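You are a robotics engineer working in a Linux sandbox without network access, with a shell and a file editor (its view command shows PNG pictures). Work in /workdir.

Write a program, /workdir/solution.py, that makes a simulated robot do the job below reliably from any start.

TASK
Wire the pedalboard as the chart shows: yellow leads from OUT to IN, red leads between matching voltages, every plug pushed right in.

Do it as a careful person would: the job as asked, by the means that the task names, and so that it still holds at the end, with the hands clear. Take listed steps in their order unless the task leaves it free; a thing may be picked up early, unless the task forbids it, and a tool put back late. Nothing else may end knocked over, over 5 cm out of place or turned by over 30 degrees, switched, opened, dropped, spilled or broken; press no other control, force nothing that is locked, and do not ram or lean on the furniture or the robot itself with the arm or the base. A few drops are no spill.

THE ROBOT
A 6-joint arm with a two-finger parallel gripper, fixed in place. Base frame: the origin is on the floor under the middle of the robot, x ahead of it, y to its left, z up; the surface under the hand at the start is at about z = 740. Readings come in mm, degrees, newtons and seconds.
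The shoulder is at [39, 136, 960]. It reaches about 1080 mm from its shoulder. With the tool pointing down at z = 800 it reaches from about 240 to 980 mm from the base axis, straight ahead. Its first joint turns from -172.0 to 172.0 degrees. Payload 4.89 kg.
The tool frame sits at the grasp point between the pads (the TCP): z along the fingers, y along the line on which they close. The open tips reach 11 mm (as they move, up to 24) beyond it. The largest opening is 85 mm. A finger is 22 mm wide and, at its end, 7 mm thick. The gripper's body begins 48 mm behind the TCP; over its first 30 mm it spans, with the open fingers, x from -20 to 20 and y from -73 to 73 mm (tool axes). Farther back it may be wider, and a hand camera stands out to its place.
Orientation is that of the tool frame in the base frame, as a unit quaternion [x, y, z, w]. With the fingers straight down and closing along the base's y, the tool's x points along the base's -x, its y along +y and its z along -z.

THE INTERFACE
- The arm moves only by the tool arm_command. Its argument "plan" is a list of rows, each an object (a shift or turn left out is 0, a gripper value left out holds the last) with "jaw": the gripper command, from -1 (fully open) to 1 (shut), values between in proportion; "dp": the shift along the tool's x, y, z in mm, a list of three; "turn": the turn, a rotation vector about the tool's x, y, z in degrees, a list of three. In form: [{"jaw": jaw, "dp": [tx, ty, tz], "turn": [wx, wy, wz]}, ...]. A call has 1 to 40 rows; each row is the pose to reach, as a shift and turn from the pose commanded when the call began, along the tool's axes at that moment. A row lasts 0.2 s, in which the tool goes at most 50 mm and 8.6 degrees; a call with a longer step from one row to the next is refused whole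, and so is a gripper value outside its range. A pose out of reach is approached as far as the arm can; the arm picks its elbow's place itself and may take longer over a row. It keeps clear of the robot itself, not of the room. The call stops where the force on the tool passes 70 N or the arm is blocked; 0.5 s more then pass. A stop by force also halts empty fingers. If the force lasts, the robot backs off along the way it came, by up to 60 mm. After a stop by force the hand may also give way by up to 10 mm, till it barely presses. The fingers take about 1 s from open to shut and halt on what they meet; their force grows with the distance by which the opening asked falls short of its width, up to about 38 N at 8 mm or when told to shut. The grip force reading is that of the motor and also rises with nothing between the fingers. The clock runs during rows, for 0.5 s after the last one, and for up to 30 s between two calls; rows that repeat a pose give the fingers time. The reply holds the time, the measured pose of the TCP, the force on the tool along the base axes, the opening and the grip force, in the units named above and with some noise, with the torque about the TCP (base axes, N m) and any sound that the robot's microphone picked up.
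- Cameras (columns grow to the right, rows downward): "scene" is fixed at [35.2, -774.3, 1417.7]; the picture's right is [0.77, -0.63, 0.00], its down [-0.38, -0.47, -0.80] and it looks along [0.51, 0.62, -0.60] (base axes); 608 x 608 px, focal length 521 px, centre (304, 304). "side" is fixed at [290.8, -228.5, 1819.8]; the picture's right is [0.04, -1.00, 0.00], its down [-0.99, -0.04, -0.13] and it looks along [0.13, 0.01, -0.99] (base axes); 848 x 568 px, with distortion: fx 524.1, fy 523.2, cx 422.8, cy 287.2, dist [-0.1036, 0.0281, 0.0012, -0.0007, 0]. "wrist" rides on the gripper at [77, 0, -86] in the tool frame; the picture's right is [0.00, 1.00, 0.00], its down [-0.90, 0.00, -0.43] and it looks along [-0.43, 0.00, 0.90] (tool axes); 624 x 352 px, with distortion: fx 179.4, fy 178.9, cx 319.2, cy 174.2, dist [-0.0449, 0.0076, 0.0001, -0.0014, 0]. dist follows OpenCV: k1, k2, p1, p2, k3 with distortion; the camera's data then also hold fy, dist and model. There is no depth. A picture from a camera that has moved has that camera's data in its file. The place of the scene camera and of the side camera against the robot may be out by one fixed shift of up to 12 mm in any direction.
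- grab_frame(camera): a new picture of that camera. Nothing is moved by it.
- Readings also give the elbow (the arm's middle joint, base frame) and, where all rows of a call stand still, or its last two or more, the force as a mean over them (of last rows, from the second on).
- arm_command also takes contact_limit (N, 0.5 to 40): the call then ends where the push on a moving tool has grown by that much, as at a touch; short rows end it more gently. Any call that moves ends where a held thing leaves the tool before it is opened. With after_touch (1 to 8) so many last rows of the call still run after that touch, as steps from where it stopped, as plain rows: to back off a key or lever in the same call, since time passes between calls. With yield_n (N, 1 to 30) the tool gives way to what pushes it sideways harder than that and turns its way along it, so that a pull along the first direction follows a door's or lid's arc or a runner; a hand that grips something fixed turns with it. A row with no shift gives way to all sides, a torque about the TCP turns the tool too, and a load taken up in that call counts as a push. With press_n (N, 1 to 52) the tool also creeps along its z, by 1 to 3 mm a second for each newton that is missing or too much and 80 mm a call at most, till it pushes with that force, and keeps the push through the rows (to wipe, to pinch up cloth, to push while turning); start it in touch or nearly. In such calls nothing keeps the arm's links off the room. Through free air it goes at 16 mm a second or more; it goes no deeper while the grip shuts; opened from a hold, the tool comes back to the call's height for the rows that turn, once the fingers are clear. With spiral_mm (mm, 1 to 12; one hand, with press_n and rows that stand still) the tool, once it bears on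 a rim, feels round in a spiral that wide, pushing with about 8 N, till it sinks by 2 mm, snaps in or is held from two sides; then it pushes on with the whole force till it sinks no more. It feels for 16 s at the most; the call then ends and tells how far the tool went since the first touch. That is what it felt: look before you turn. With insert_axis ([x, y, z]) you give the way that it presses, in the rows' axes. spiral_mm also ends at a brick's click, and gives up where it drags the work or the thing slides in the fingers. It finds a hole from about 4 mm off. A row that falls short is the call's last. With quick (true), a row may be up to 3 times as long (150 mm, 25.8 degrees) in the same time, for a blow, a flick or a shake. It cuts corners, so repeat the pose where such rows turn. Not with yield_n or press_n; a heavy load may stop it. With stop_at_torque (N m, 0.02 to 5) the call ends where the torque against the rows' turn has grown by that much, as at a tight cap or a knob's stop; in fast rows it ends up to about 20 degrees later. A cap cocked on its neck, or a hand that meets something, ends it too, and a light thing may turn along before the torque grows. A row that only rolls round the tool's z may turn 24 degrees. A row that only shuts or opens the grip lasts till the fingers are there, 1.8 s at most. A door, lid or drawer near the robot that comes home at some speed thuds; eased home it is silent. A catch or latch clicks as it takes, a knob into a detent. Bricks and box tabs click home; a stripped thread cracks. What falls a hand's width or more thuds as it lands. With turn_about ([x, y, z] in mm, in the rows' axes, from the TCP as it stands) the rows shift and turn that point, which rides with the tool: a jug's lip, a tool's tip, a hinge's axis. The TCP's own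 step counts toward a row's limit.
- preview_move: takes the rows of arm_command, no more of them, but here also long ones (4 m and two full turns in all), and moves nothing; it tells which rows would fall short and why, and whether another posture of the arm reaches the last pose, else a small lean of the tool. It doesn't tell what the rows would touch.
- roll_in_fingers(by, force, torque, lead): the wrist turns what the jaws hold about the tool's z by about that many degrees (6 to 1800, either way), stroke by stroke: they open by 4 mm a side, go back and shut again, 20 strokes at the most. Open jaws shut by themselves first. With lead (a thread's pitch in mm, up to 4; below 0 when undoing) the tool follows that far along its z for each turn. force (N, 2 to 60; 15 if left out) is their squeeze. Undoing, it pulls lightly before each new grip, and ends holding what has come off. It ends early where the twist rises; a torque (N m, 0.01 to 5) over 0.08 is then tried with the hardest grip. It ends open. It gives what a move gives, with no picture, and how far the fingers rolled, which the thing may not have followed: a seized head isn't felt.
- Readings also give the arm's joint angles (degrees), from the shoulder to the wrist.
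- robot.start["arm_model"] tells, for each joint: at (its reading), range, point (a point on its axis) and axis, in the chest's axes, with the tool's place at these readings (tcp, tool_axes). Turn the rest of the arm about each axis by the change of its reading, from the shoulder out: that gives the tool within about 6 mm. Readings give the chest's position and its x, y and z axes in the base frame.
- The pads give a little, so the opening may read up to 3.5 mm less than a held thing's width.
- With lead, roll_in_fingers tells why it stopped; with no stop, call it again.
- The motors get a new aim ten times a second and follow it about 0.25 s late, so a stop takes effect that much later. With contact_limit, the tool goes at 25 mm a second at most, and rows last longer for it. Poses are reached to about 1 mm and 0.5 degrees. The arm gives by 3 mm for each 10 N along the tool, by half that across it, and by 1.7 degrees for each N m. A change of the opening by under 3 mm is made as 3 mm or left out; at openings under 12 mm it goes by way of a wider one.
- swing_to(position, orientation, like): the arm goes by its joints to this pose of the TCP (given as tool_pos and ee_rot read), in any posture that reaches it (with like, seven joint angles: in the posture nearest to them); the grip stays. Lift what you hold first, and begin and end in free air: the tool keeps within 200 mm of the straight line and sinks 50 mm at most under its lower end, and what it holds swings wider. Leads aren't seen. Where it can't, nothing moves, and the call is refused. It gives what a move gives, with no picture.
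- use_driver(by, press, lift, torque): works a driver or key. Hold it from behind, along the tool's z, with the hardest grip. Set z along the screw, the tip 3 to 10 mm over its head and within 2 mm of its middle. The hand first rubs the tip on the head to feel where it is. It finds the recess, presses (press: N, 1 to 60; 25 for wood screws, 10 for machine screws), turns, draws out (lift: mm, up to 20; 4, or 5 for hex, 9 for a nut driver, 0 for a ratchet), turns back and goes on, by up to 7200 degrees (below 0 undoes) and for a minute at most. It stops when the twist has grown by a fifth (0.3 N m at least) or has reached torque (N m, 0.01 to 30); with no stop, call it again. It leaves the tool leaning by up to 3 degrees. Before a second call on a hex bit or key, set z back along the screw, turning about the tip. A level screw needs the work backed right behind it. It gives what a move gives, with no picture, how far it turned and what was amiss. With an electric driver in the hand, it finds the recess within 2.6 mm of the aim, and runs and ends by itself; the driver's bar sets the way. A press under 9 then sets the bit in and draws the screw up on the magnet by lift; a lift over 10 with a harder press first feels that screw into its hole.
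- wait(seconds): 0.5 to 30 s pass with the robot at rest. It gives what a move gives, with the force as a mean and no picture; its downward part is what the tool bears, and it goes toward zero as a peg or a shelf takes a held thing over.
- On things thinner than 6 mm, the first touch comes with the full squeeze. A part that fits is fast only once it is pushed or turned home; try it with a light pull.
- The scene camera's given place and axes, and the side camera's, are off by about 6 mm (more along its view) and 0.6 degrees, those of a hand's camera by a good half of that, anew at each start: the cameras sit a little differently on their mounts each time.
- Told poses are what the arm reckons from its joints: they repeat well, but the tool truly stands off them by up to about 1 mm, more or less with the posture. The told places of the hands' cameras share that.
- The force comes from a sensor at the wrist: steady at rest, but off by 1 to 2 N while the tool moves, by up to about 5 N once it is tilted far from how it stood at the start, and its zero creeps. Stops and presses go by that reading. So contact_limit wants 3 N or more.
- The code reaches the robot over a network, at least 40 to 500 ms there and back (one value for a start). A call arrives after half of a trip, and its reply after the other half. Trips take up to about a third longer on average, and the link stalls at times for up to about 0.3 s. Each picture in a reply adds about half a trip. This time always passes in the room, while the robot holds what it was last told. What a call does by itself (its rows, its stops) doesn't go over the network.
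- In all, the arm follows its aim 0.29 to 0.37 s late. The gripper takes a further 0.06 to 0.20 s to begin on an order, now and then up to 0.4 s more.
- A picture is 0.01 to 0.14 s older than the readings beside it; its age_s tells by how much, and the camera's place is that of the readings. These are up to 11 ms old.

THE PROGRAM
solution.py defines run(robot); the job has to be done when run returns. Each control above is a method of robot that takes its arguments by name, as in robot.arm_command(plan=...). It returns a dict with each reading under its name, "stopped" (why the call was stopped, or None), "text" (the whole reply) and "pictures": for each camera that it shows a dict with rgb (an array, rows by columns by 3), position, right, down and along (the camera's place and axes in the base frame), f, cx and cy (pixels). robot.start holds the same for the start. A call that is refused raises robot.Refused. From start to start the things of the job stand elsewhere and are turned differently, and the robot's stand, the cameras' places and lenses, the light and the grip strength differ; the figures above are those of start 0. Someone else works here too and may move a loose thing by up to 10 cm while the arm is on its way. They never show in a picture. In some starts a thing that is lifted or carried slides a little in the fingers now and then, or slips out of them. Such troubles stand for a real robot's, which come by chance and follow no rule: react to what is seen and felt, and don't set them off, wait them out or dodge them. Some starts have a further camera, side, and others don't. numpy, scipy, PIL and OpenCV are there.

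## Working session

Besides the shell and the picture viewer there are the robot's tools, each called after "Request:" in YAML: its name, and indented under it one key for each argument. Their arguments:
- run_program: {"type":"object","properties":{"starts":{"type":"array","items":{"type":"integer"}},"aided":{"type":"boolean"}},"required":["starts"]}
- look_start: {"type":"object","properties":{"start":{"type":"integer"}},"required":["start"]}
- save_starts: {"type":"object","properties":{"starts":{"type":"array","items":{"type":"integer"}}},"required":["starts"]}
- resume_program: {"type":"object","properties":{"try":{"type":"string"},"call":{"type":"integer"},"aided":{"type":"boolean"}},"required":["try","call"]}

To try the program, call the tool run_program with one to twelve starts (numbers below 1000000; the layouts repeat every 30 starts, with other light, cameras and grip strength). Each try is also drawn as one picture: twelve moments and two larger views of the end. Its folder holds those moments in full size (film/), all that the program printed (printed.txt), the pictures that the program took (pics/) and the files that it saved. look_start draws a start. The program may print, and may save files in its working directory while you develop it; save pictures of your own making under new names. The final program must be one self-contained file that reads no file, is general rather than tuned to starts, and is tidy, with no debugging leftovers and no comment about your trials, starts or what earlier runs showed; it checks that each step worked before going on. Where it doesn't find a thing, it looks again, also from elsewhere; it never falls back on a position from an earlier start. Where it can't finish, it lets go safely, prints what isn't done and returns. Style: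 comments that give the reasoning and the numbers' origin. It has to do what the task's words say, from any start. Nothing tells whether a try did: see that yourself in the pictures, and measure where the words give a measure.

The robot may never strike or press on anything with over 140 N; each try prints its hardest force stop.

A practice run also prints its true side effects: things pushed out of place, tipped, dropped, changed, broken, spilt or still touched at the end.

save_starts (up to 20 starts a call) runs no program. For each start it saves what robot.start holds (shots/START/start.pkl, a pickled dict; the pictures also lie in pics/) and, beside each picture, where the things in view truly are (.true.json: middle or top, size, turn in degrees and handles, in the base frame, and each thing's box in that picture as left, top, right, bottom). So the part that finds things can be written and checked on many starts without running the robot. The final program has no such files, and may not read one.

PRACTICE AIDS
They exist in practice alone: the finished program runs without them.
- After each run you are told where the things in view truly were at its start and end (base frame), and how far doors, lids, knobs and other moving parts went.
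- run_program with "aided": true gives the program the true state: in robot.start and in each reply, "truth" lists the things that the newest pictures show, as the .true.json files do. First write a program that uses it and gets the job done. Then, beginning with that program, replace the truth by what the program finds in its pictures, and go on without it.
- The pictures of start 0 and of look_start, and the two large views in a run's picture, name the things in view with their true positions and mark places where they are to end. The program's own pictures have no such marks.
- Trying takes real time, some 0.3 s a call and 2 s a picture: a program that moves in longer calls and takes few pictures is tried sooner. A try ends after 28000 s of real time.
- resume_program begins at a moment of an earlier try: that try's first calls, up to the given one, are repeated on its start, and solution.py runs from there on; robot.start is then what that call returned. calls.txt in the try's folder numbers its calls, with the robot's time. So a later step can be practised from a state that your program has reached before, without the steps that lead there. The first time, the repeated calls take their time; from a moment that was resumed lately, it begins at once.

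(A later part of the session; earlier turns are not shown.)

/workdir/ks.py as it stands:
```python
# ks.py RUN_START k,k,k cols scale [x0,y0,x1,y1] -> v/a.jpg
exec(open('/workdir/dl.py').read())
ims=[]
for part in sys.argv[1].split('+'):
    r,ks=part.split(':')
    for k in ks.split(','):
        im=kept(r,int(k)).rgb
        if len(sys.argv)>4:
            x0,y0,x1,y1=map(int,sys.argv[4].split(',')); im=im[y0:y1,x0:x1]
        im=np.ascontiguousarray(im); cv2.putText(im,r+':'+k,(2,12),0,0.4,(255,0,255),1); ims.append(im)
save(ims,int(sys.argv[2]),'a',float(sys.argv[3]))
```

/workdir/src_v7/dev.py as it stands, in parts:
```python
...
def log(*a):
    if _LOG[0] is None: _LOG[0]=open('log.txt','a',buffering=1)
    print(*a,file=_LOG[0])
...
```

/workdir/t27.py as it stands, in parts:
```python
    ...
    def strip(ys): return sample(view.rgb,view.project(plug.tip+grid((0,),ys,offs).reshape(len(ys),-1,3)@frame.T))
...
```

```bash
cd /workdir && grep -E '^(SCAN|SPREAD|FIT|GRASP|PUT|PARTNER|MISS|NO )' runs/034_start1213/log.txt | cut -c1-140 | head -20; python3 ks.py 34_1213:3,4,5,8,11,12 3 1.0
```

```text
SCAN yellow 340 -40 ['(456 -54 -58.5 az7 el0 q0.86)', '(439 -56 -58.5 az357 el0 q0.84)']
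SCAN yellow 340 130 ['(456 -56 -58.5 az7 el0 q0.75)', '(436 -56 -58.5 az357 el0 q0.72)']
SPREAD (456 -54 -58.5 az7 el0 q0.86)
SCAN yellow 447 -55 ['(399 -62 -58.5 az25 el0 q1.01)', '(495 -54 -58.5 az345 el0 q0.99)']
FIT 2 (399 -62 -58.8 az26 el1 q1.03)
FIT 3 (399 -62 -58.5 az26 el2 q1.03)
GRASP 11.6 [28. 54.  0.] 36.0 True 
PARTNER [-22.   0. -34.] (75 -1 125.4 az285 el-79 q1.00) 
PARTNER [-28.   6. -36.] (74 -3 55.8 az351 el-73 q0.99) 
PARTNER [-87.   6. -67.] (33 -12 25.6 az38 el-70 q1.00) 
PARTNER [-24.  -2. -37.] (140 -12 89.5 az299 el-80 q0.98) 
PARTNER [-82.  -4. -73.] (30 -9 23.3 az40 el-77 q0.98) 
PARTNER [-24.  -0. -39.] (134 -1 92.7 az306 el-80 q1.00) 
PARTNER [-30.   4. -22.] (132 2 41.9 az333 el-80 q1.02) 
MISS [53.8  5.1  0. ]
PARTNER [-80.  -0. -74.] (30 -8 23.7 az37 el-75 q0.96) 
PARTNER [-22.  -5. -36.] (129 -8 97.7 az290 el-80 q1.00) 
PARTNER [-78.  -5. -69.] (31 -10 24.7 az39 el-74 q0.97) 
PARTNER [-22.  -5. -35.] (127 -3 92.6 az291 el-80 q1.00) 
PARTNER [-79.  -5. -69.] (31 -9 24.7 az40 el-75 q0.97) 
(704, 1872, 3)
```

View /workdir/v/a.jpg

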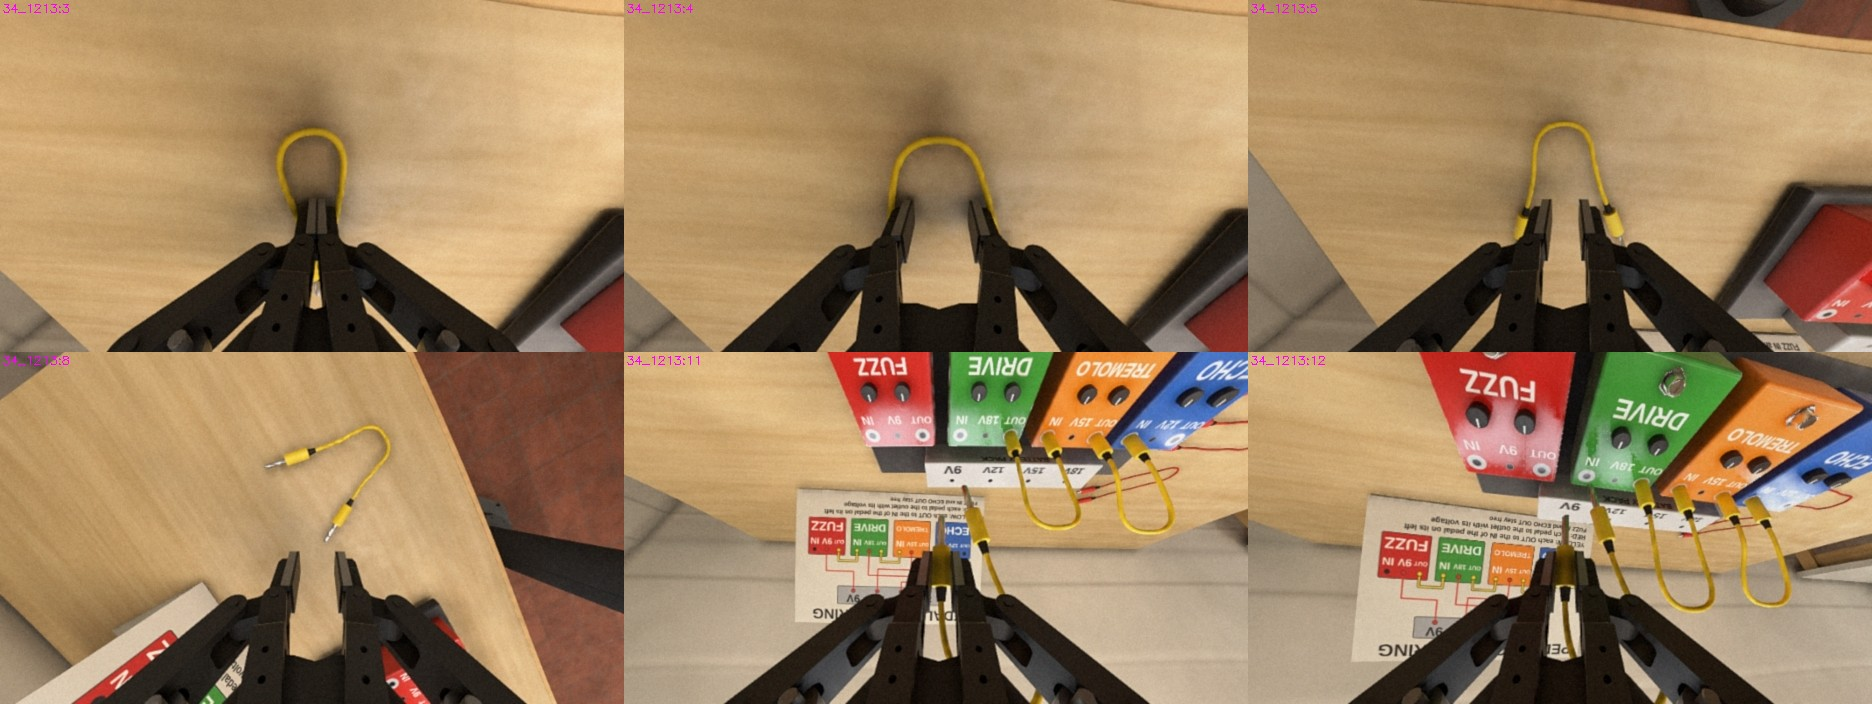

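```bash
cd /workdir && python3 - <<'EOF'
import glob,re,numpy as np
O=[]
for d in sorted(glob.glob('/workdir/runs/03[13]_start*')+glob.glob('/workdir/runs/02[125]_start*')):
    first=True
    for l in open(d+'/log.txt'):
        if l.startswith('GRASP'): first=True
        if l.startswith('PARTNER'):
            m=re.match(r'PARTNER \[(.*?)\]',l); o=np.array(m.group(1).split(),float); O.append((*o,first))
            if np.hypot(*o[:2])>52 or o[2]<-70: print(d[-13:],first,l[:70].strip())
            first=False
O=np.array(O); r=np.hypot(O[:,0],O[:,1])
print(len(O),np.percentile(r,[0,1,5,50,95,99,100]).round(),np.percentile(O[:,2],[0,1,5,50,95,99,100]).round())
EOF
for s in 1200 1203 1206 1207 1209 1210 1212 1213 1215 1216; do echo -n "$s: snaps $(grep -c 'heard.*snap' runs/033_start$s/log.txt) MISS $(grep -c '^MISS' runs/033_start$s/log.txt) P $(grep -c '^PARTNER' runs/033_start$s/log.txt) PROBE $(grep -c '^PROBE' runs/033_start$s/log.txt) max $(grep '^INSPECT' runs/033_start$s/log.txt | awk '$(NF-1)!="None"{if($(NF-1)>m)m=$(NF-1)} END{printf "%.1f",m}') | "; done;  grep -h -o "heard[^']*" runs/033_start*/log.txt | sort | uniq -c; grep -A200 "^SETBACK.*come out" runs/033_start1216/log.txt | grep -E '^(SETBACK|SLIDE|LAY|PUT|GRASP|TURNED)' | cut -c1-150 | head -14
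```

```text
s/021_start35 False PARTNER [-31.   2. -72.] (82 -1 35.0 az357 el-87 q0.88) err [ 0.4 -0.9
s/021_start35 True PARTNER [-23.   0. -77.] (71 -1 51.3 az279 el-77 q0.75) err [-2.4 -0.2
s/021_start35 False PARTNER [-31.   1. -80.] (66 2 56.5 az296 el-78 q0.81) err [-0.2  1.3
s/021_start37 False PARTNER [ 73.  11. -52.] (79 -8 19.0 az337 el-79 q1.03) err [-4.1 -5.8
s/021_start45 False PARTNER [-49.  23. -15.] (69 -6 59.3 az300 el-81 q0.89) err [-2.1  2.4
s/021_start45 False PARTNER [-40.  38.  -8.] (59 -18 52.7 az292 el-76 q0.87) err [ 0.5  0.
s/021_start45 False PARTNER [-40.  35. -40.] (64 -23 54.7 az301 el-77 q0.95) err [ 2.3 -3.
s/021_start45 False PARTNER [-61.  39. -52.] (56 -10 45.8 az303 el-73 q0.95) err [-4.6  9.
s/021_start45 False PARTNER [-82.  39. -61.] (59 -15 49.4 az310 el-75 q0.95) err [-2.4  4.
s/021_start45 False PARTNER [-35.  65. -52.] (120 11 64.9 az293 el-67 q0.70) err [-3.5 12.
s/021_start45 False PARTNER [-87.  48. -44.] (37 -23 25.0 az167 el-90 q0.89)
s/021_start45 False PARTNER [-46.  36. -40.] (73 -35 72.0 az293 el-83 q0.59) err [  2.3 -1
s/021_start45 False PARTNER [-57.  25. -24.] (74 -32 70.1 az339 el-64 q0.90) err [ 3.2 -5.
s/021_start45 False PARTNER [-69.  19. -19.] (66 -20 62.6 az307 el-68 q0.96) err [-3.7  5.
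s/021_start45 False PARTNER [-80.  10. -11.] (68 -24 64.7 az312 el-69 q0.76) err [-1.9  1.
s/021_start45 False PARTNER [-54.   9. -22.] (116 -3 20.5 az283 el-88 q0.65) err [  5.1 -1
s/021_start45 False PARTNER [-62.  26. -73.] (102 14 4.0 az291 el-85 q0.89) err [ 4.8 -9.1
s/021_start45 False PARTNER [ -52.   48. -112.] (93 18 20.7 az301 el-84 q0.77) err [-0.5
s/021_start45 False PARTNER [ -68.   44. -106.] (71 -7 65.7 az321 el-88 q0.89) err [-1.5
s/021_start45 False PARTNER [-80.  34. -95.] (75 -13 71.1 az345 el-89 q0.86) err [ 2.3 -4.
s/021_start45 False PARTNER [-93.  27. -40.] (73 -10 68.6 az329 el-86 q1.02) err [ 1.  -1.
s/022_start51 False PARTNER [-82.  -5. -75.] (33 -12 26.3 az41 el-78 q0.96) err [  8.4 -10
s/022_start65 False PARTNER [-89.   4. -86.] (27 -6 17.9 az40 el-80 q1.05) err [ 3.1 -5.3
s/025_start57 False PARTNER [-87.   1. -91.] (29 -8 21.8 az118 el-89 q0.98)
s/025_start57 False PARTNER [-86.  -0. -92.] (30 -8 23.3 az118 el-89 q0.97)
s/025_start60 False PARTNER [-92.  10. -83.] (29 -8 20.4 az40 el-76 q1.04)
s/025_start60 False PARTNER [-92.   8. -82.] (30 -9 20.7 az39 el-77 q1.05)
s/025_start60 False PARTNER [-89.   6. -85.] (29 -8 20.6 az42 el-78 q1.04)
s/025_start60 False PARTNER [-87.   6. -83.] (29 -8 20.7 az41 el-78 q1.04)
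s/025_start60 False PARTNER [-87.   2. -85.] (30 -9 21.0 az41 el-78 q1.05)
s/025_start60 False PARTNER [-84.  -3. -58.] (27 -6 18.4 az79 el-89 q1.05)
s/025_start76 False PARTNER [-86.   1. -78.] (33 -13 27.2 az48 el-78 q0.88)
/031_start111 False PARTNER [-87.   3. -84.] (26 -3 17.6 az28 el-87 q0.96)
s/031_start61 False PARTNER [-68.  13. -56.] (26 -11 21.6 az19 el-79 q1.00)
s/031_start88 False PARTNER [-83.  -3. -81.] (30 -8 23.9 az40 el-84 q0.97)
033_start1203 False PARTNER [-83.  -0. -86.] (27 -5 19.6 az5 el-89 q0.95)
033_start1203 False PARTNER [-82.   0. -86.] (27 -5 19.0 az356 el-89 q0.98)
033_start1203 False PARTNER [-82.  -3. -87.] (29 -7 22.9 az112 el-89 q0.94)
033_start1206 False PARTNER [-90.   6. -75.] (36 -16 29.8 az41 el-71 q0.99)
033_start1206 False PARTNER [-90.  10. -83.] (34 -15 28.8 az38 el-74 q0.99)
033_start1206 False PARTNER [-83.   5. -86.] (33 -14 28.6 az38 el-78 q0.81)
033_start1206 False PARTNER [-86.   3. -97.] (33 -13 29.4 az58 el-86 q0.90)
033_start1206 False PARTNER [-34.  19. -71.] (72 3 56.1 az288 el-80 q0.97)
033_start1206 False PARTNER [-34.  22. -74.] (75 5 54.4 az294 el-80 q0.96)
033_start1206 False PARTNER [-35.  25. -77.] (74 1 56.6 az305 el-80 q0.96)
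033_start1206 False PARTNER [-34.  17. -72.] (73 3 57.0 az286 el-80 q0.96)
033_start1207 False PARTNER [-89.   5. -80.] (31 -11 25.5 az40 el-75 q0.93)
033_start1212 False PARTNER [-90.   5. -93.] (28 -6 20.8 az41 el-89 q1.00)
033_start1213 False PARTNER [-37.  14. -71.] (-135 1 54.6 az291 el-82 q0.97)
033_start1213 False PARTNER [-36.  14. -72.] (-133 -3 59.0 az294 el-81 q0.96)
033_start1213 False PARTNER [-36.  11. -72.] (-134 -4 59.6 az291 el-82 q0.96)
033_start1213 False PARTNER [-35.  13. -72.] (-133 -2 58.2 az291 el-80 q0.97)
033_start1213 False PARTNER [-34.  12. -72.] (-133 -6 59.4 az294 el-80 q0.94)
033_start1213 False PARTNER [-35.  11. -74.] (-134 -4 57.9 az286 el-82 q0.95)
033_start1213 False PARTNER [-33.   8. -72.] (-131 -6 61.3 az282 el-81 q0.93)
033_start1213 False PARTNER [-35.  11. -75.] (-134 -2 57.0 az295 el-82 q0.93)
033_start1215 False PARTNER [-88.   4. -84.] (30 -9 20.6 az39 el-82 q1.02)
033_start1215 False PARTNER [-93.  12. -53.] (28 -8 17.9 az41 el-76 q1.05)
033_start1216 False PARTNER [-85.  -2. -80.] (29 -7 21.7 az43 el-86 q1.00)
033_start1216 False PARTNER [-83.  -3. -81.] (29 -7 22.2 az42 el-87 q0.97)
1191 [16. 23. 27. 32. 43. 88. 99.] [-112.  -85.  -64.  -45.  -30.  -26.   -6.]
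1200: snaps 14 MISS 1 P 27 PROBE 11 max 3.6 | 1203: snaps 14 MISS 1 P 19 PROBE 11 max 1.9 | 1206: snaps 14 MISS 4 P 39 PROBE 12 max 2.9 | 1207: snaps 14 MISS 1 P 22 PROBE 11 max 2.6 | 1209: snaps 14 MISS 0 P 13 PROBE 11 max 8.1 | 1210: snaps 14 MISS 0 P 15 PROBE 11 max 2.4 | 1212: snaps 14 MISS 0 P 15 PROBE 12 max 1.9 | 1213: snaps 12 MISS 1 P 20 PROBE 10 max 3.1 | 1215: snaps 14 MISS 2 P 22 PROBE 11 max 2.1 | 1216: snaps 14 MISS 2 P 29 PROBE 14 max 5.4 |     138 heard: snap
SETBACK ('18V', 'DRIVE DC') the lead has come out again
GRASP 18.1 [297.  59.  -0.] 36.0 True 
LAY (-198 291 -59.5 az27 el0 q1.00)
SETBACK ('18V', 'DRIVE DC') there was no room to take the plug
SETBACK ('18V', 'DRIVE DC') there was no room to take the plug
SETBACK ('18V', 'DRIVE DC') there was no room to take the plug
SETBACK ('18V', 'DRIVE DC') there was no room to take the plug
GRASP 10.1 [262.  54.  -0.] 36.0 True 
LAY (-137 292 -59.5 az26 el0 q1.00)
GRASP 5.7 [18. 32.  0.] 58.0 True 
```

```bash
cd /workdir && ls && wc -l src/*.py && cat build.sh && cat d_none.py
```

```text
__pycache__
boards.pkl
build.sh
cam.py
d_cont.py
d_force.py
d_hop.py
d_lay.py
d_none.py
d_res.py
d_roll.py
d_seat.py
d_survey.py
d_x.py
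dl.py
drops.pkl
e1.py
e2.py
e3.py
e4.py
e5.py
e6.py
ed.py
ev.py
fin.py
holds.pkl
ks.py
leads.pkl
lg.py
lib0.py
m.py
m2.py
m3.py
m4.py
mkres.py
mont.py
o0.txt
o1.txt
pics
pre104.py
pre1213.py
pre2.py
pre25.py
pre68.py
pre81.py
pre95.py
runs
shots
solution.py
src
src_v1
src_v2
src_v3
src_v4
src_v5
src_v6
src_v7
start0
t1.py
t10.py
t11.py
t12.py
t13.py
t14.py
t15.py
t16.py
t17.py
t18.py
t19.py
t2.py
t20.py
t21.py
t22.py
t23.py
t24.py
t25.py
t26.py
t27.py
t28.py
t29.py
t3.py
t30.py
t31.py
t32.py
t33.py
t34.py
t35.py
t36.py
t37.py
t38.py
t38b.py
t39.py
t4.py
t40.py
t41.py
t42.py
t43.py
t5.py
t6.py
t7.py
t8.py
t9.py
v
   108 src/00_head.py
   212 src/10_board.py
   339 src/20_plugs.py
   243 src/30_model.py
   342 src/35_plan.py
   108 src/40_arm.py
   891 src/50_job.py
    35 src/dev.py
  2278 total
#!/bin/bash
# build.sh [driver]  : dev build ; build.sh final : without DEV lines
cd /workdir
if [ "$1" = final ]; then cat src/[0-9]*.py | grep -v '# DEV$' > solution.py
else cat src/[0-9]*.py src/dev.py $1 > solution.py; fi
python3 -m py_compile solution.py
```

```bash
cd /workdir && cat src/50_job.py
```

```text
# ---------------------------------------------------------------------------------------------
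# Looking for things.
# ---------------------------------------------------------------------------------------------
# From 15 N on a cord drags the board. The force reading drifts by up to 5 N as the hand tilts.
TUG = 7.0               # N; the cord of a held plug has caught
SNAG = 12.0             # N; the hand has run into a cord


class Lookout:
    """Moves the arm about and finds the board and the plugs."""

    def __init__(self, robot):
        self.arm = Arm(robot)
        self.room = None
        self.held = None        # the plug between the fingers, in the tool frame
        self.started = set()    # sockets in which a plug was left standing, not yet right in
        self.loose = []         # the free plugs that were last seen on the table
        self.free_ends = {}     # socket of a lead that is half plugged in: where its other plug was left
        self.scans = []         # views of the table, the newest last
        self.put = None         # the plug that was last put down, and a bonus for taking it again

    def check(self, whole):
        """After a move: it has to have run to its end, and the plug has to be held still."""
        if self.held and self.arm.width < 2 * self.held.kind.radius - 4:
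            self.held = None
            raise Setback('the plug slipped out of the fingers')
        if not whole:
            raise Setback(f'a move ended early ({self.arm.reading["stopped"]})')

    def move(self, *poses, **options):
        self.check(self.arm.move(*poses, **options))

    def travel(self, goal, anchor=None, hang=0.0, skip=(), via=(), settle=1):
        self.arm.resync()
        start, load = self.arm.pose, self.held and Load(self.held, anchor, hang)
        corners = plan_route(self.room, start, goal, max(self.arm.opening, 12.0), load, skip, via)
        if not corners:
            raise Setback('no free route')
        # Each corner is given twice, for the arm to catch up; a hanging plug wants a gentle pace.
        way = [start, *[corner for corner in corners[:-1] for _ in range(2)], *[goal] * (1 + settle)]
        positions, rots = interpolate(way, 30.0 if self.held else 45.0)
        # Among loops of cord the hand feels its way.
        among = self.room.tangle(positions, rots) > 0
        among |= np.append(self.room.tangle(*start) > 0, among[:-1])
        for rows in np.split(np.arange(len(among)), np.flatnonzero(np.diff(among)) + 1):
            if not among[rows[0]]:
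                self.check(self.arm.follow(positions[rows], rots[rows]))
            elif not self.arm.follow(positions[rows], rots[rows], contact_limit=SNAG):
                self.retrace(way)
                if not self.held:
                    self.work_free()
                raise Setback('the hand has run into a cord')

    def retrace(self, way):
        """From where the tool has stopped on a way, back to its beginning."""
        positions, rots = interpolate([way[0], *way], 20.0)
        here = np.argmin(np.linalg.norm(positions - self.arm.pose[0], axis=1)
                         + 50 * np.linalg.norm(rots - self.arm.pose[1], axis=(1, 2)))
        self.move(*list(zip(positions, rots))[here::-1], settle=1)

    def work_free(self):
        """Takes the empty hand up out of the loops of cord. One that lies over the camera holds it
        down; then the hand slips out sideways first, best with the fingers leading."""
        arm, room, held_down = self.arm, self.room, False
        start = arm.pose
        if room.tangle(*start) <= 0:
            return
        for reach, turn in ((0, 0), (100, 180), (70, 90), (70, 270), (100, 135), (100, 225), (70, 0)):
            low = shifted(start, -0.15 * reach * UP)
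            out = shifted(low, reach * (heading(hand_angles(*start)[0] + turn) + 0.3 * UP))
            way = [start, low, out, shifted(out, max(room.board.origin[2] + 190 - out[0][2], 0.0) * UP)]
            if np.isfinite(route_cost(room, way, arm.opening)):
                log('FREE', reach, turn)  # DEV
                if arm.move(*way[1:], step=20.0, contact_limit=TUG):
                    return
                self.retrace(way)
                held_down = True
        if held_down:
            raise Caught

    def back_off(self, *shifts):
        """Moves the empty hand away from what it has let go of, without tearing at any cord."""
        start = self.arm.pose
        way = [shifted(start, shift) for shift in shifts]
        if not self.arm.move(*way, step=20.0, contact_limit=TUG):
            self.work_free()

    def look_at(self, target, distance, wish, earlier=()):
        """The view that scores most by wish(sights), at least 25 degrees off the earlier views."""
        def score(sights):
            same = [sights @ unit(target - view.position) > np.cos(np.radians(25)) for view in earlier]
            return wish(sights) - 5.0 * np.sum(same, 0)

        pose = plan_view(self.room, target, distance, self.arm.opening, self.arm.pose, score)
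        if pose is None:
            raise Setback('no viewpoint')
        self.travel(pose)
        return self.arm.look()

    def look_down_at(self, target, distance, earlier=()):
        return self.look_at(target, distance, lambda sights: -3 * sights[:, 2], earlier)

    def look_across(self, plug, earlier):
        """A close view from the side that adds most to an earlier view of the plug."""
        before = unit(plug.middle - earlier.position)
        return self.look_at(plug.middle, 150.0, lambda sights: 1.5 * np.abs(np.cross(sights, plug.axis) @ before),
                            [earlier])

    def locate_board(self):
        """Finds the board and the chart, and calibrates the hand camera on the board's sockets."""
        arm = self.arm
        views = [arm.view(picture, camera) for camera, picture in arm.robot.start['pictures'].items()]
        lookouts = [(np.array([480.0, y, 1100.0]), hand_rotation(180.0, -20.0)) for y in (-100, 150, -350)]
        for lookout in lookouts:
            board, quality = find_board(views)
            if quality > 0.55:
                self.room = Room(board, find_chart(views, board)[0])
                close = []
                # From the front, the right, steeply and the left: u, v, distance, azimuth, pitch.
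                for u, v, distance, azimuth, pitch in ((0, 20, 230, 180, 10), (70, 10, 190, 115, 25),
                                                       (0, 10, 175, 180, -25), (-70, 10, 190, 245, 25)):
                    pose = viewpoint(board.to_base([u, v, 0]), distance, board.facing + azimuth, pitch)
                    with suppress(Setback):
                        self.travel(pose)
                        close.append(arm.look())
                board, correction, sightings, misfit = calibrate(close, board)
                log('CAL', board.origin.round(1), round(board.facing, 1), correction.round(1), sightings, round(misfit, 2))  # DEV
                if sightings >= 20 and misfit < 0.4:
                    self.room.board, arm.correction = board, correction
                    arm.gains = white_balance(close, board)
                    return
            arm.shift(max(1100.0 - arm.pose[0][2], 0.0) * UP)
            arm.move(lookout, settle=1)
            views = [arm.look(), arm.look('scene')]
        raise Setback('the pedalboard was not found')

    def relocate_board(self):
        """Follows a board that has been pushed, by the jacks at its two ends, which stay open."""
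        room, ends = self.room, ('ECHO OUT', 'FUZZ IN')
        views = [self.look_down_at(room.board.socket(name), 260.0) for name in ends]
        x, y, z = room.board.origin
        span = np.arange(-120.0, 121.0, 12.0)
        rough = find_pattern(views, board_pattern(), z, x + span, y + span, room.board.facing + span[::2] / 5)[0]
        names = [name for name in SOCKETS if name not in room.seated and name not in self.started]
        sightings = [(name, pixel, view) for view in views
                     for name, pixel in spot_sockets(view, rough, names, 8).items()]
        if not sightings or np.ptp([SOCKETS[name][0] for name, _, _ in sightings]) < 150:
            return

        def misfit(values):
            board = Frame([*values[:2], z], values[2])
            return np.concatenate([view.project(board.socket(name)) - pixel for name, pixel, view in sightings])

        x, y, facing = least_squares(misfit, [*rough.origin[:2], rough.facing], loss='soft_l1', f_scale=0.5).x
        board = Frame([x, y, z], facing)
        log('BOARD AT', (board.origin - room.board.origin).round(1), round(facing - room.board.facing, 2), len(sightings), (rough.origin - board.origin).round(1))  # DEV
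        if max(np.linalg.norm(board.socket(name) - room.board.socket(name)) for name in ends) > 1.5:
            room.board = board

    def scan_table(self, kind, u, v):
        """Looks down at this part of the table: {each plug that lies there: its views}."""
        board, height = self.room.board, kind.radius - BOARD_HEIGHT
        view = self.look_down_at(board.to_base([u, v, height]), 240.0)
        self.scans = [*self.scans[-7:], view]
        points = board.to_base(box_points((u - 190, v - 190, height), (u + 190, v + 190, height), 2.5))
        points = points[self.room.distance(points) > 3]
        plugs = [plug for plug in find_plugs([view], kind, points, True) if self.in_plain_sight(view, plug)]
        log('SCAN', kind.colour, round(u), round(v), [show(self.room, p) for p in plugs])  # DEV
        return {plug: [view] for plug in plugs}

    def in_plain_sight(self, view, plug):
        """False for what is seen on the board or the chart, and only seems to lie on the table."""
        line = plug.middle + np.linspace(0.03, 0.9, 40)[:, None] * (view.position - plug.middle)
        return self.room.distance(line).min() > 0

    def scan_board(self, kind, u, v):
        """The same for a part of the board, where a plug may lie or lean any way, so it takes two views."""
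        room, views = self.room, []
        for _ in range(2):
            views.append(self.look_down_at(room.board.to_base([u, v, 10]), 235.0, views))
        points = room.board.to_base(box_points((u - 120, v - 120, -58), (u + 120, v + 120, 60), 3.5))
        points = points[blob_response(views, kind, points) > 0.2]
        plugs = [plug for plug in find_plugs(views, kind, points[room.distance(points) > 3], False, 4)
                 if room.distance(plug.middle[None])[0] > 2
                 and all(np.linalg.norm((plug.middle - room.board.socket(name))[:2]) > 11 for name in room.seated)]
        log('BOARD', kind.colour, round(u), round(v), [show(room, p) for p in plugs])  # DEV
        return {plug: views for plug in plugs}

    def scan(self, kind, u, v):
        return (self.scan_board if abs(u) < 215 and abs(v) < 110 else self.scan_table)(kind, u, v)

    def find_lead(self, kind, name, count):
        """Of count leads that are not plugged in anywhere, the plug that is easiest to take to
        this socket, and its views."""
        side = 1 if kind is YELLOW else -1
        places = [(side * 340, -40), (side * 340, 130), (side * 520, 30), (side * 130, 0), (-side * 130, 0), (0, 0),
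                  (side * 110, -170), (-side * 110, -170), (side * 150, 200), (-side * 150, 200),
                  (-side * 340, -40), (-side * 340, 130)]
        known = [plug.middle for plug in self.loose if plug.kind is kind]
        if known:
            places.insert(0, tuple(self.room.board.to_local(np.mean(known, 0))[:2]))
        found = {}
        for index, place in enumerate(places):
            with suppress(Setback):
                found.update({plug: views for plug, views in self.scan(kind, *place).items() if plug.quality > 0.65
                              and all(apart(plug, other) for other in [*found, *self.free_ends.values()])})
            if len(found) >= 2 * count or (found and index > bool(known)):
                self.loose, choices = list(found), {}
                for plug, views in found.items():
                    grasp = plan_grasp(self.room, plug, name, self.others(plug), views)
                    # The rearmost red ones go first, which clears the table where free ends are laid.
                    rear = 0.03 * self.room.board.to_local(plug.middle)[1] * (kind is RED)
                    if grasp:
                        choices[plug] = grasp.score + 25 * min(plug.quality, 1.0) + rear + 50 * grasp.direct
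                    elif index and (plan_spreading(self.room, plug, self.others(plug), views)
                                    or plan_sliding(self.room, plug, self.others(plug))):
                        choices[plug] = min(self.room.distance(plug.middle[None])[0], 40.0) - 200
                if choices and self.put:
                    last, bonus = self.put
                    nearest = min(found, key=lambda plug: np.linalg.norm(plug.middle - last.middle))
                    if nearest in choices and np.linalg.norm(nearest.middle - last.middle) < 25:
                        choices[nearest] += bonus
                if choices:
                    plug = max(choices, key=choices.get)
                    return plug, found[plug]
        raise Setback(f'no free {kind.colour} lead was found')

    def find_free_end(self, first, second):
        """The other plug of the lead that is in the first socket, and its views."""
        room, kind = self.room, self.room.seated[first]
        guess = self.free_ends.get(first) or room.plug_in(second, kind).moved(20 * UP)
        anchor = room.plug_in(first, kind).tail
        u, v = SOCKETS[first]
        around = [(u, 0), (u - 90, 30), (u + 90, 30), (np.copysign(300, u), 0), (u, 190), (u, -170)]
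        for place in [room.board.to_local(guess.middle)[:2], *around]:
            found = {}
            with suppress(Setback):
                found = self.scan(kind, *place)

            def doubt(plug):
                # Leads that haven't been used lie where they lay.
                old = any(not apart(plug, other) and plug.axis @ other.axis > 0.9 for other in self.loose)
                return (min(np.linalg.norm(plug.middle - guess.middle), 100) + 20 * (1 - plug.axis @ guess.axis)
                        + 150 * old + 70 * any(paired(plug, other) for other in found)
                        + 150 * max(0.8 - plug.quality, 0))

            near = [plug for plug in found if np.linalg.norm(plug.tail - anchor) < kind.cord and doubt(plug) < 150]
            if near:
                plug = self.free_ends[first] = min(near, key=doubt)
                self.loose = [other for other in found if other is not plug] or self.loose
                return plug, found[plug]
        raise Setback(f'the free end of the lead in {first} was not found')

    def others(self, plug):
        return [other for other in self.loose if apart(plug, other)]

    def refit(self, views, plug, reach):
        """The plug as all these views show it; taken to lie flat where it nearly does."""
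< truncated lines 259-596 >
...urn felt


# ---------------------------------------------------------------------------------------------
# The job.
# ---------------------------------------------------------------------------------------------
ROUNDS, TRIES = 2, 6
PATIENCE = 3600.0       # s; the job takes a third of this
LOOSE = PROUD + 1.5     # from farther off, a plug's height is measured less well


class Job(Handler):
    def take_lead(self, kind, name, count):
        """Takes a plug of a free lead, after laying the lead nearer if it is out of easy reach."""
        for _ in range(3):
            plug, direct = self.pick(*self.find_lead(kind, name, count), name)
            partners = [other for other in self.loose if paired(plug, other)]
            if len(partners) == 1:
                self.loose.remove(partners[0])
            if direct:
                self.put = None
                return
            self.put_down(name, 15.0)
        raise Setback(f'no {kind.colour} plug can be taken the right way round')

    def lead_along(self, way, first, name, lean):
        """Takes a lead's second plug along a way to its socket and plugs it in, or else takes it back."""
        try:
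            for pose in way[1:]:        # leg by leg, as the force reading drifts with the hand's tilt
                self.move(pose, step=20.0, contact_limit=TUG)
            self.move(way[-1], settle=2)
            self.check_hold()
            self.plug_in(name, lean)
        except Setback:
            if self.held:
                self.retrace([shifted(way[0], 3 * UP), *way[1:]])
                self.free_ends[first] = self.held.to_base(self.arm.measured)
                self.let_go()
            raise

    # ----------------------------------------------------------------------------- patch leads
    def find_partner(self, view):
        """The other plug of the patch lead that is held upright. It hangs beside it, pin down."""
        held, rot = self.held.to_base(self.arm.measured), self.arm.measured[1]
        places = grid(np.arange(-80, 81, 2.5), np.arange(-110, 16, 2.5))
        places = places[np.abs(places[:, 0]) > 17]
        points = held.middle - 8 * unit(rot[:, 0] * (1, 1, 0)) + places[:, :1] * rot[:, 1] + places[:, 1:] * UP
        points = points[np.argsort(-blob_response([view], YELLOW, points))[:150]]
        tilts = np.radians(np.arange(-40, 41, 8))[:, None]
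        middles, tried = np.broadcast_arrays(points[:, None], np.sin(tilts) * rot[:, 1] - np.cos(tilts) * UP)
        scores = plug_quality([view], YELLOW, middles, tried)
        best = np.unravel_index(np.argmax(scores), scores.shape)
        partner = fit_plug([view], Plug(YELLOW, middles[best], tried[best]), np.eye(3), rot[:, 1][None], 0.1)
        if partner.quality < 0.55:
            log('NO PARTNER', show(self.room, partner))  # DEV
            return None
        partner = fit_hanging(view, partner)
        log('PARTNER', ((partner.tip - held.tip) @ self.room.board.rot).round(), show(self.room, partner), true_miss(self, partner))  # DEV
        return partner

    def see_partner(self, shifts):
        """The hanging plug. The same view shows the tip of the held one, whose shift is noted."""
        view = self.check_hold()
        shifts.append(tip_shift(view, self.held.to_base(self.arm.measured)))
        partner = self.find_partner(view)
        if partner is None:
            raise Setback("the lead's other plug is not in sight")
        return partner

    def follow_tip(self, shifts):
        """The stiff cord can turn the held plug between the pads, which are 20 mm behind its face.
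        One sighting in seven is false, so it takes several to count."""
        held, shift = self.held, np.median(shifts)
        log('TIP', np.round(shifts, 1))  # DEV
        if shift > 2.0:
            pivot = held.face - 20 * held.axis
            axis = unit(held.tip + min(shift, 7.0) * axes(held.axis, CAMERA - held.tip)[:, 0] - pivot)
            self.held = Plug(YELLOW, pivot + (20 - YELLOW.barrel / 2) * axis, axis)

    def start_patch(self, pair):
        """Lets the hanging plug of a patch lead drop into its socket, then plugs in the one held.

        Set down anywhere else, the stiff cord would push it over, often in between two pedals.
        """
        arm, room, board = self.arm, self.room, self.room.board
        middle = (board.socket(pair[0]) + board.socket(pair[1])) / 2
        front = board.facing + 180.0
        self.carry_lead(upright_pose(self.held, middle + 145 * UP, self.lean_at(pair[0], front)), 4)
        shifts = [0.0]
        partner = self.see_partner(shifts).to_tool(arm.measured)
        side = np.sign(arm.measured[1] @ partner.middle @ board.u)
        name, other = pair if side > 0 else pair[::-1]
        lean = self.lean_at(name, front - 10 * side)
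        socket, aim = board.socket(other), board.socket(other) + 15 * UP
        for _ in range(8):
            rot = self.over(name, lean, 0.0)[1]
            above = (aim - rot @ partner.tip, rot)
            for _ in range(5):
                # It follows a hop better than a small step. Its swing takes ten rows to die away.
                self.move(shifted(above, 40 * UP), above, step=21.0, settle=10)
                partner = self.see_partner(shifts)
                error, partner = aim - partner.tip, partner.to_tool(arm.measured)
                if np.linalg.norm(error[:2]) < 1.3:
                    break
                above = shifted(above, error)
            self.move(shifted(arm.pose, (error[2] - 35) * UP), step=18.0, settle=3)
            view = arm.look()
            landed, held = self.find_partner(view), self.held
            self.follow_tip(shifts)
            hover = self.over(name, lean, HOVER)
            self.move((np.append(hover[0][:2], arm.pose[0][2]), hover[1]), hover, step=8.0, settle=10)
            if self.standing_in(self.check_hold(), other, YELLOW, LEANS):
                self.started.add(other)
                self.plug_in(name, lean)
                return
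            if landed:      # its tip was on the pedal, which tells its distance better than its size
                sight = landed.tip - view.position
                miss = view.position + sight * (socket[2] - view.position[2]) / sight[2] - socket
                log('MISS', (miss @ board.rot).round(1))  # DEV
                aim = aim - miss * min(0.8, 4.0 / np.linalg.norm(miss))
            self.move(shifted(arm.pose, 75 * UP), step=15.0)
            self.held = held
        raise Setback(f'the hanging plug did not drop into {other}')

    def finish_patch(self, first, name):
        """For a second plug that has not stayed in its jack."""
        arm, room, board = self.arm, self.room, self.room.board
        front = board.facing + 180.0
        plug, direct = self.pick(*self.find_free_end(first, name), name, front, (name,))
        lean = self.lean_at(name, front)
        lifted = shifted(arm.pose, max(board.origin[2] + 2 * HOVER - plug.tip[2], 5.0) * UP)
        corners = plan_route(room, lifted, self.over(name, lean, HOVER), 14.0,
                             Load(self.held, room.plug_in(first, YELLOW).tail), (name,))
        if not direct or not corners:
            raise Setback('no way from the free end to its socket')
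        self.lead_along([arm.pose, lifted, *corners], first, name, lean)

    # ----------------------------------------------------------------------------- power leads
    def start_feed(self, name, second):
        """Plugs in the held end of a power lead, and on the way lays the other on the table.

        Left to hang, that end would drop between the pedals and the pack, out of the fingers' reach.
        """
        plan = plan_laying(self.room, name, second, self.loose, self.held)
        if plan is None:
            raise Setback('no room to lay a free end')
        laid, lean, way = plan
        log('LAY', show(self.room, laid))  # DEV
        self.carry_lead(way[0], 4)
        self.move(*way[1:], step=20.0, settle=2)
        self.check_hold()
        self.free_ends[name] = laid
        # Coming down aslant, the camera may slip under an earlier lead. The same way leads out again.
        self.plug_in(name, lean, [30 * UP, 30 * UP + way[-3][0] - way[-2][0]])

    def finish_feed(self, first, name):
        """Plugs in the free end. If it can't be taken the right way as it lies, it is turned first."""
        arm, room, board = self.arm, self.room, self.room.board
        anchor = room.plug_in(first, RED).tail
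        for _ in range(3):
            plug, direct = self.pick(*self.find_free_end(first, name), name)
            lifted = shifted(arm.pose, 60 * UP + 15 * unit((anchor - plug.tail) * (1, 1, 0)))
            lean = direct and plan_lean(room, self.held, name, azimuth_of(board.socket(name) - anchor), 75)
            hover = lean and self.over(name, lean.azimuth, HOVER)
            corners = lean and plan_carry(room, lifted, hover, Load(self.held, anchor),
                                          name not in OUTLETS and room.tangle(*hover) > 0)
            if corners:
                self.lead_along([arm.pose, lifted, *corners], first, name, lean.azimuth)
                return
            lifted = shifted(arm.pose, 30 * UP)
            way = plan_turning(room, first, name, self.loose, self.held, lifted)
            if way is None:
                break
            for pose in [lifted, *way[:-1]]:
                self.move(pose, step=20.0, contact_limit=TUG)
            self.ease_to(way[-1])
            self.free_ends[first] = self.held.to_base(arm.measured)
            log('TURNED', show(room, self.free_ends[first]))  # DEV
            self.let_go()
        raise Setback('the free end cannot be taken the right way round')

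    # ----------------------------------------------------------------------------- the whole
    def missing(self, pairs=PATCHES + FEEDS):
        return [pair for pair in pairs if not all(name in self.room.seated for name in pair)]

    def wire(self, kind, pair):
        """Does what is left to do for one pair of sockets."""
        seated = self.room.seated
        self.arm.opening = work_opening(kind)
        if not any(name in seated or name in self.started for name in pair):
            self.free_ends.pop(pair[0], None)
            self.take_lead(kind, pair[0], len(self.missing(PATCHES if kind is YELLOW else FEEDS)))
            if kind is YELLOW:
                self.start_patch(pair)
            else:
                self.start_feed(*pair)
        for name in pair:
            if name in self.started:
                self.push_standing(name, kind)
        first, second = sorted(pair, key=lambda name: name not in seated)
        if first not in seated:
            raise Setback('the lead has come out again')
        if second not in seated:
            (self.finish_patch if kind is YELLOW else self.finish_feed)(first, second)
        self.free_ends.pop(first, None)

    def recover(self, pair):
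        """After a setback: empties the hand, lifts it clear and sees whether the board has moved."""
        if self.held and not any(name in self.room.seated for name in pair):
            self.started -= set(pair)
            with suppress(Setback):
                # By its other plug, a lead that hung badly may hang well.
                self.put_down(pair[0], -70.0)
        with suppress(Setback):
            if self.arm.opening < work_opening(RED):
                self.let_go()
            self.relocate_board()

    def heights(self, view):
        """How far above their home the plugs stand that this view shows well: {socket: mm}."""
        found = {}
        for name, kind in self.room.seated.items():
            home = self.room.plug_in(name, kind)
            sight = home.middle - view.position
            plug = np.linalg.norm(sight) < 250 and unit(sight)[2] > -0.88 and self.standing_in(view, name, kind)
            if plug:
                found[name] = (plug.middle - home.middle)[2]
        return found

    def inspect(self):
        """Looks at all plugs again, as a pull on a cord may have loosened one since it went in."""
        room, lowest = self.room, {}
        for name in list(room.seated):
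            # From the free side of its row, and slanted enough to show its height.
            toward, views = unit(room.board.v * (-1 if name in OUTLETS else 1) - 1.2 * UP), []
            for _ in range(2):
                if lowest.get(name, np.inf) > LOOSE:
                    with suppress(Setback):
                        views.append(self.look_at(room.board.socket(name) + 25 * UP, 210.0,
                                                  lambda sights: 4 * sights @ toward, views))
                        for other, height in self.heights(views[-1]).items():
                            lowest[other] = min(height, lowest.get(other, np.inf))
            log('INSPECT', name, lowest.get(name), len(views))  # DEV
            if lowest.get(name, 0.0) > LOOSE:
                try:
                    self.push_standing(name, room.seated[name])
                except Setback:
                    self.let_go()
            elif name not in lowest and views and all(spot_sockets(view, room.board, [name], 2) for view in views):
                barrel = room.board.socket(name) + np.linspace(6, 22, 5)[:, None] * UP
                if clutter(views, barrel).mean() < 0.5:
                    del room.seated[name]

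    def wire_all(self):
        for _ in range(ROUNDS):
            for pair in self.missing():
                for _ in range(TRIES):
                    if self.arm.reading['time'] > PATIENCE:
                        return
                    try:
                        self.wire(YELLOW if pair in PATCHES else RED, pair)
                        break
                    except Setback as setback:
                        log('SETBACK', pair, setback)  # DEV
                        print(pair[0], setback)  # DEV
                        self.arm.look()  # DEV
                        self.recover(pair)
            self.inspect()
            if not self.missing():
                return

    def withdraw(self):
        """Takes the empty hand up and away from the work."""
        try:
            self.travel((self.room.board.to_base([0, -120, 260]), hand_rotation(180.0, 0.0)))
        except Setback:
            self.back_off(max(self.room.board.origin[2] + 200 - self.arm.pose[0][2], 0.0) * UP)


def run(robot):
    job = Job(robot)
    try:
        job.locate_board()
    except Setback as setback:
        print(f'Nothing is wired: {setback}.')
        return
    try:
        job.wire_all()
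        job.withdraw()
    except Caught:
        print('Stopped: the hand is caught in a cord.')
    job.arm.look()  # DEV
    for first, second in job.missing():
        print(f'Not done: the lead between {first} and {second}.')
    if not job.missing():
        print('All seven leads are plugged in.')
```

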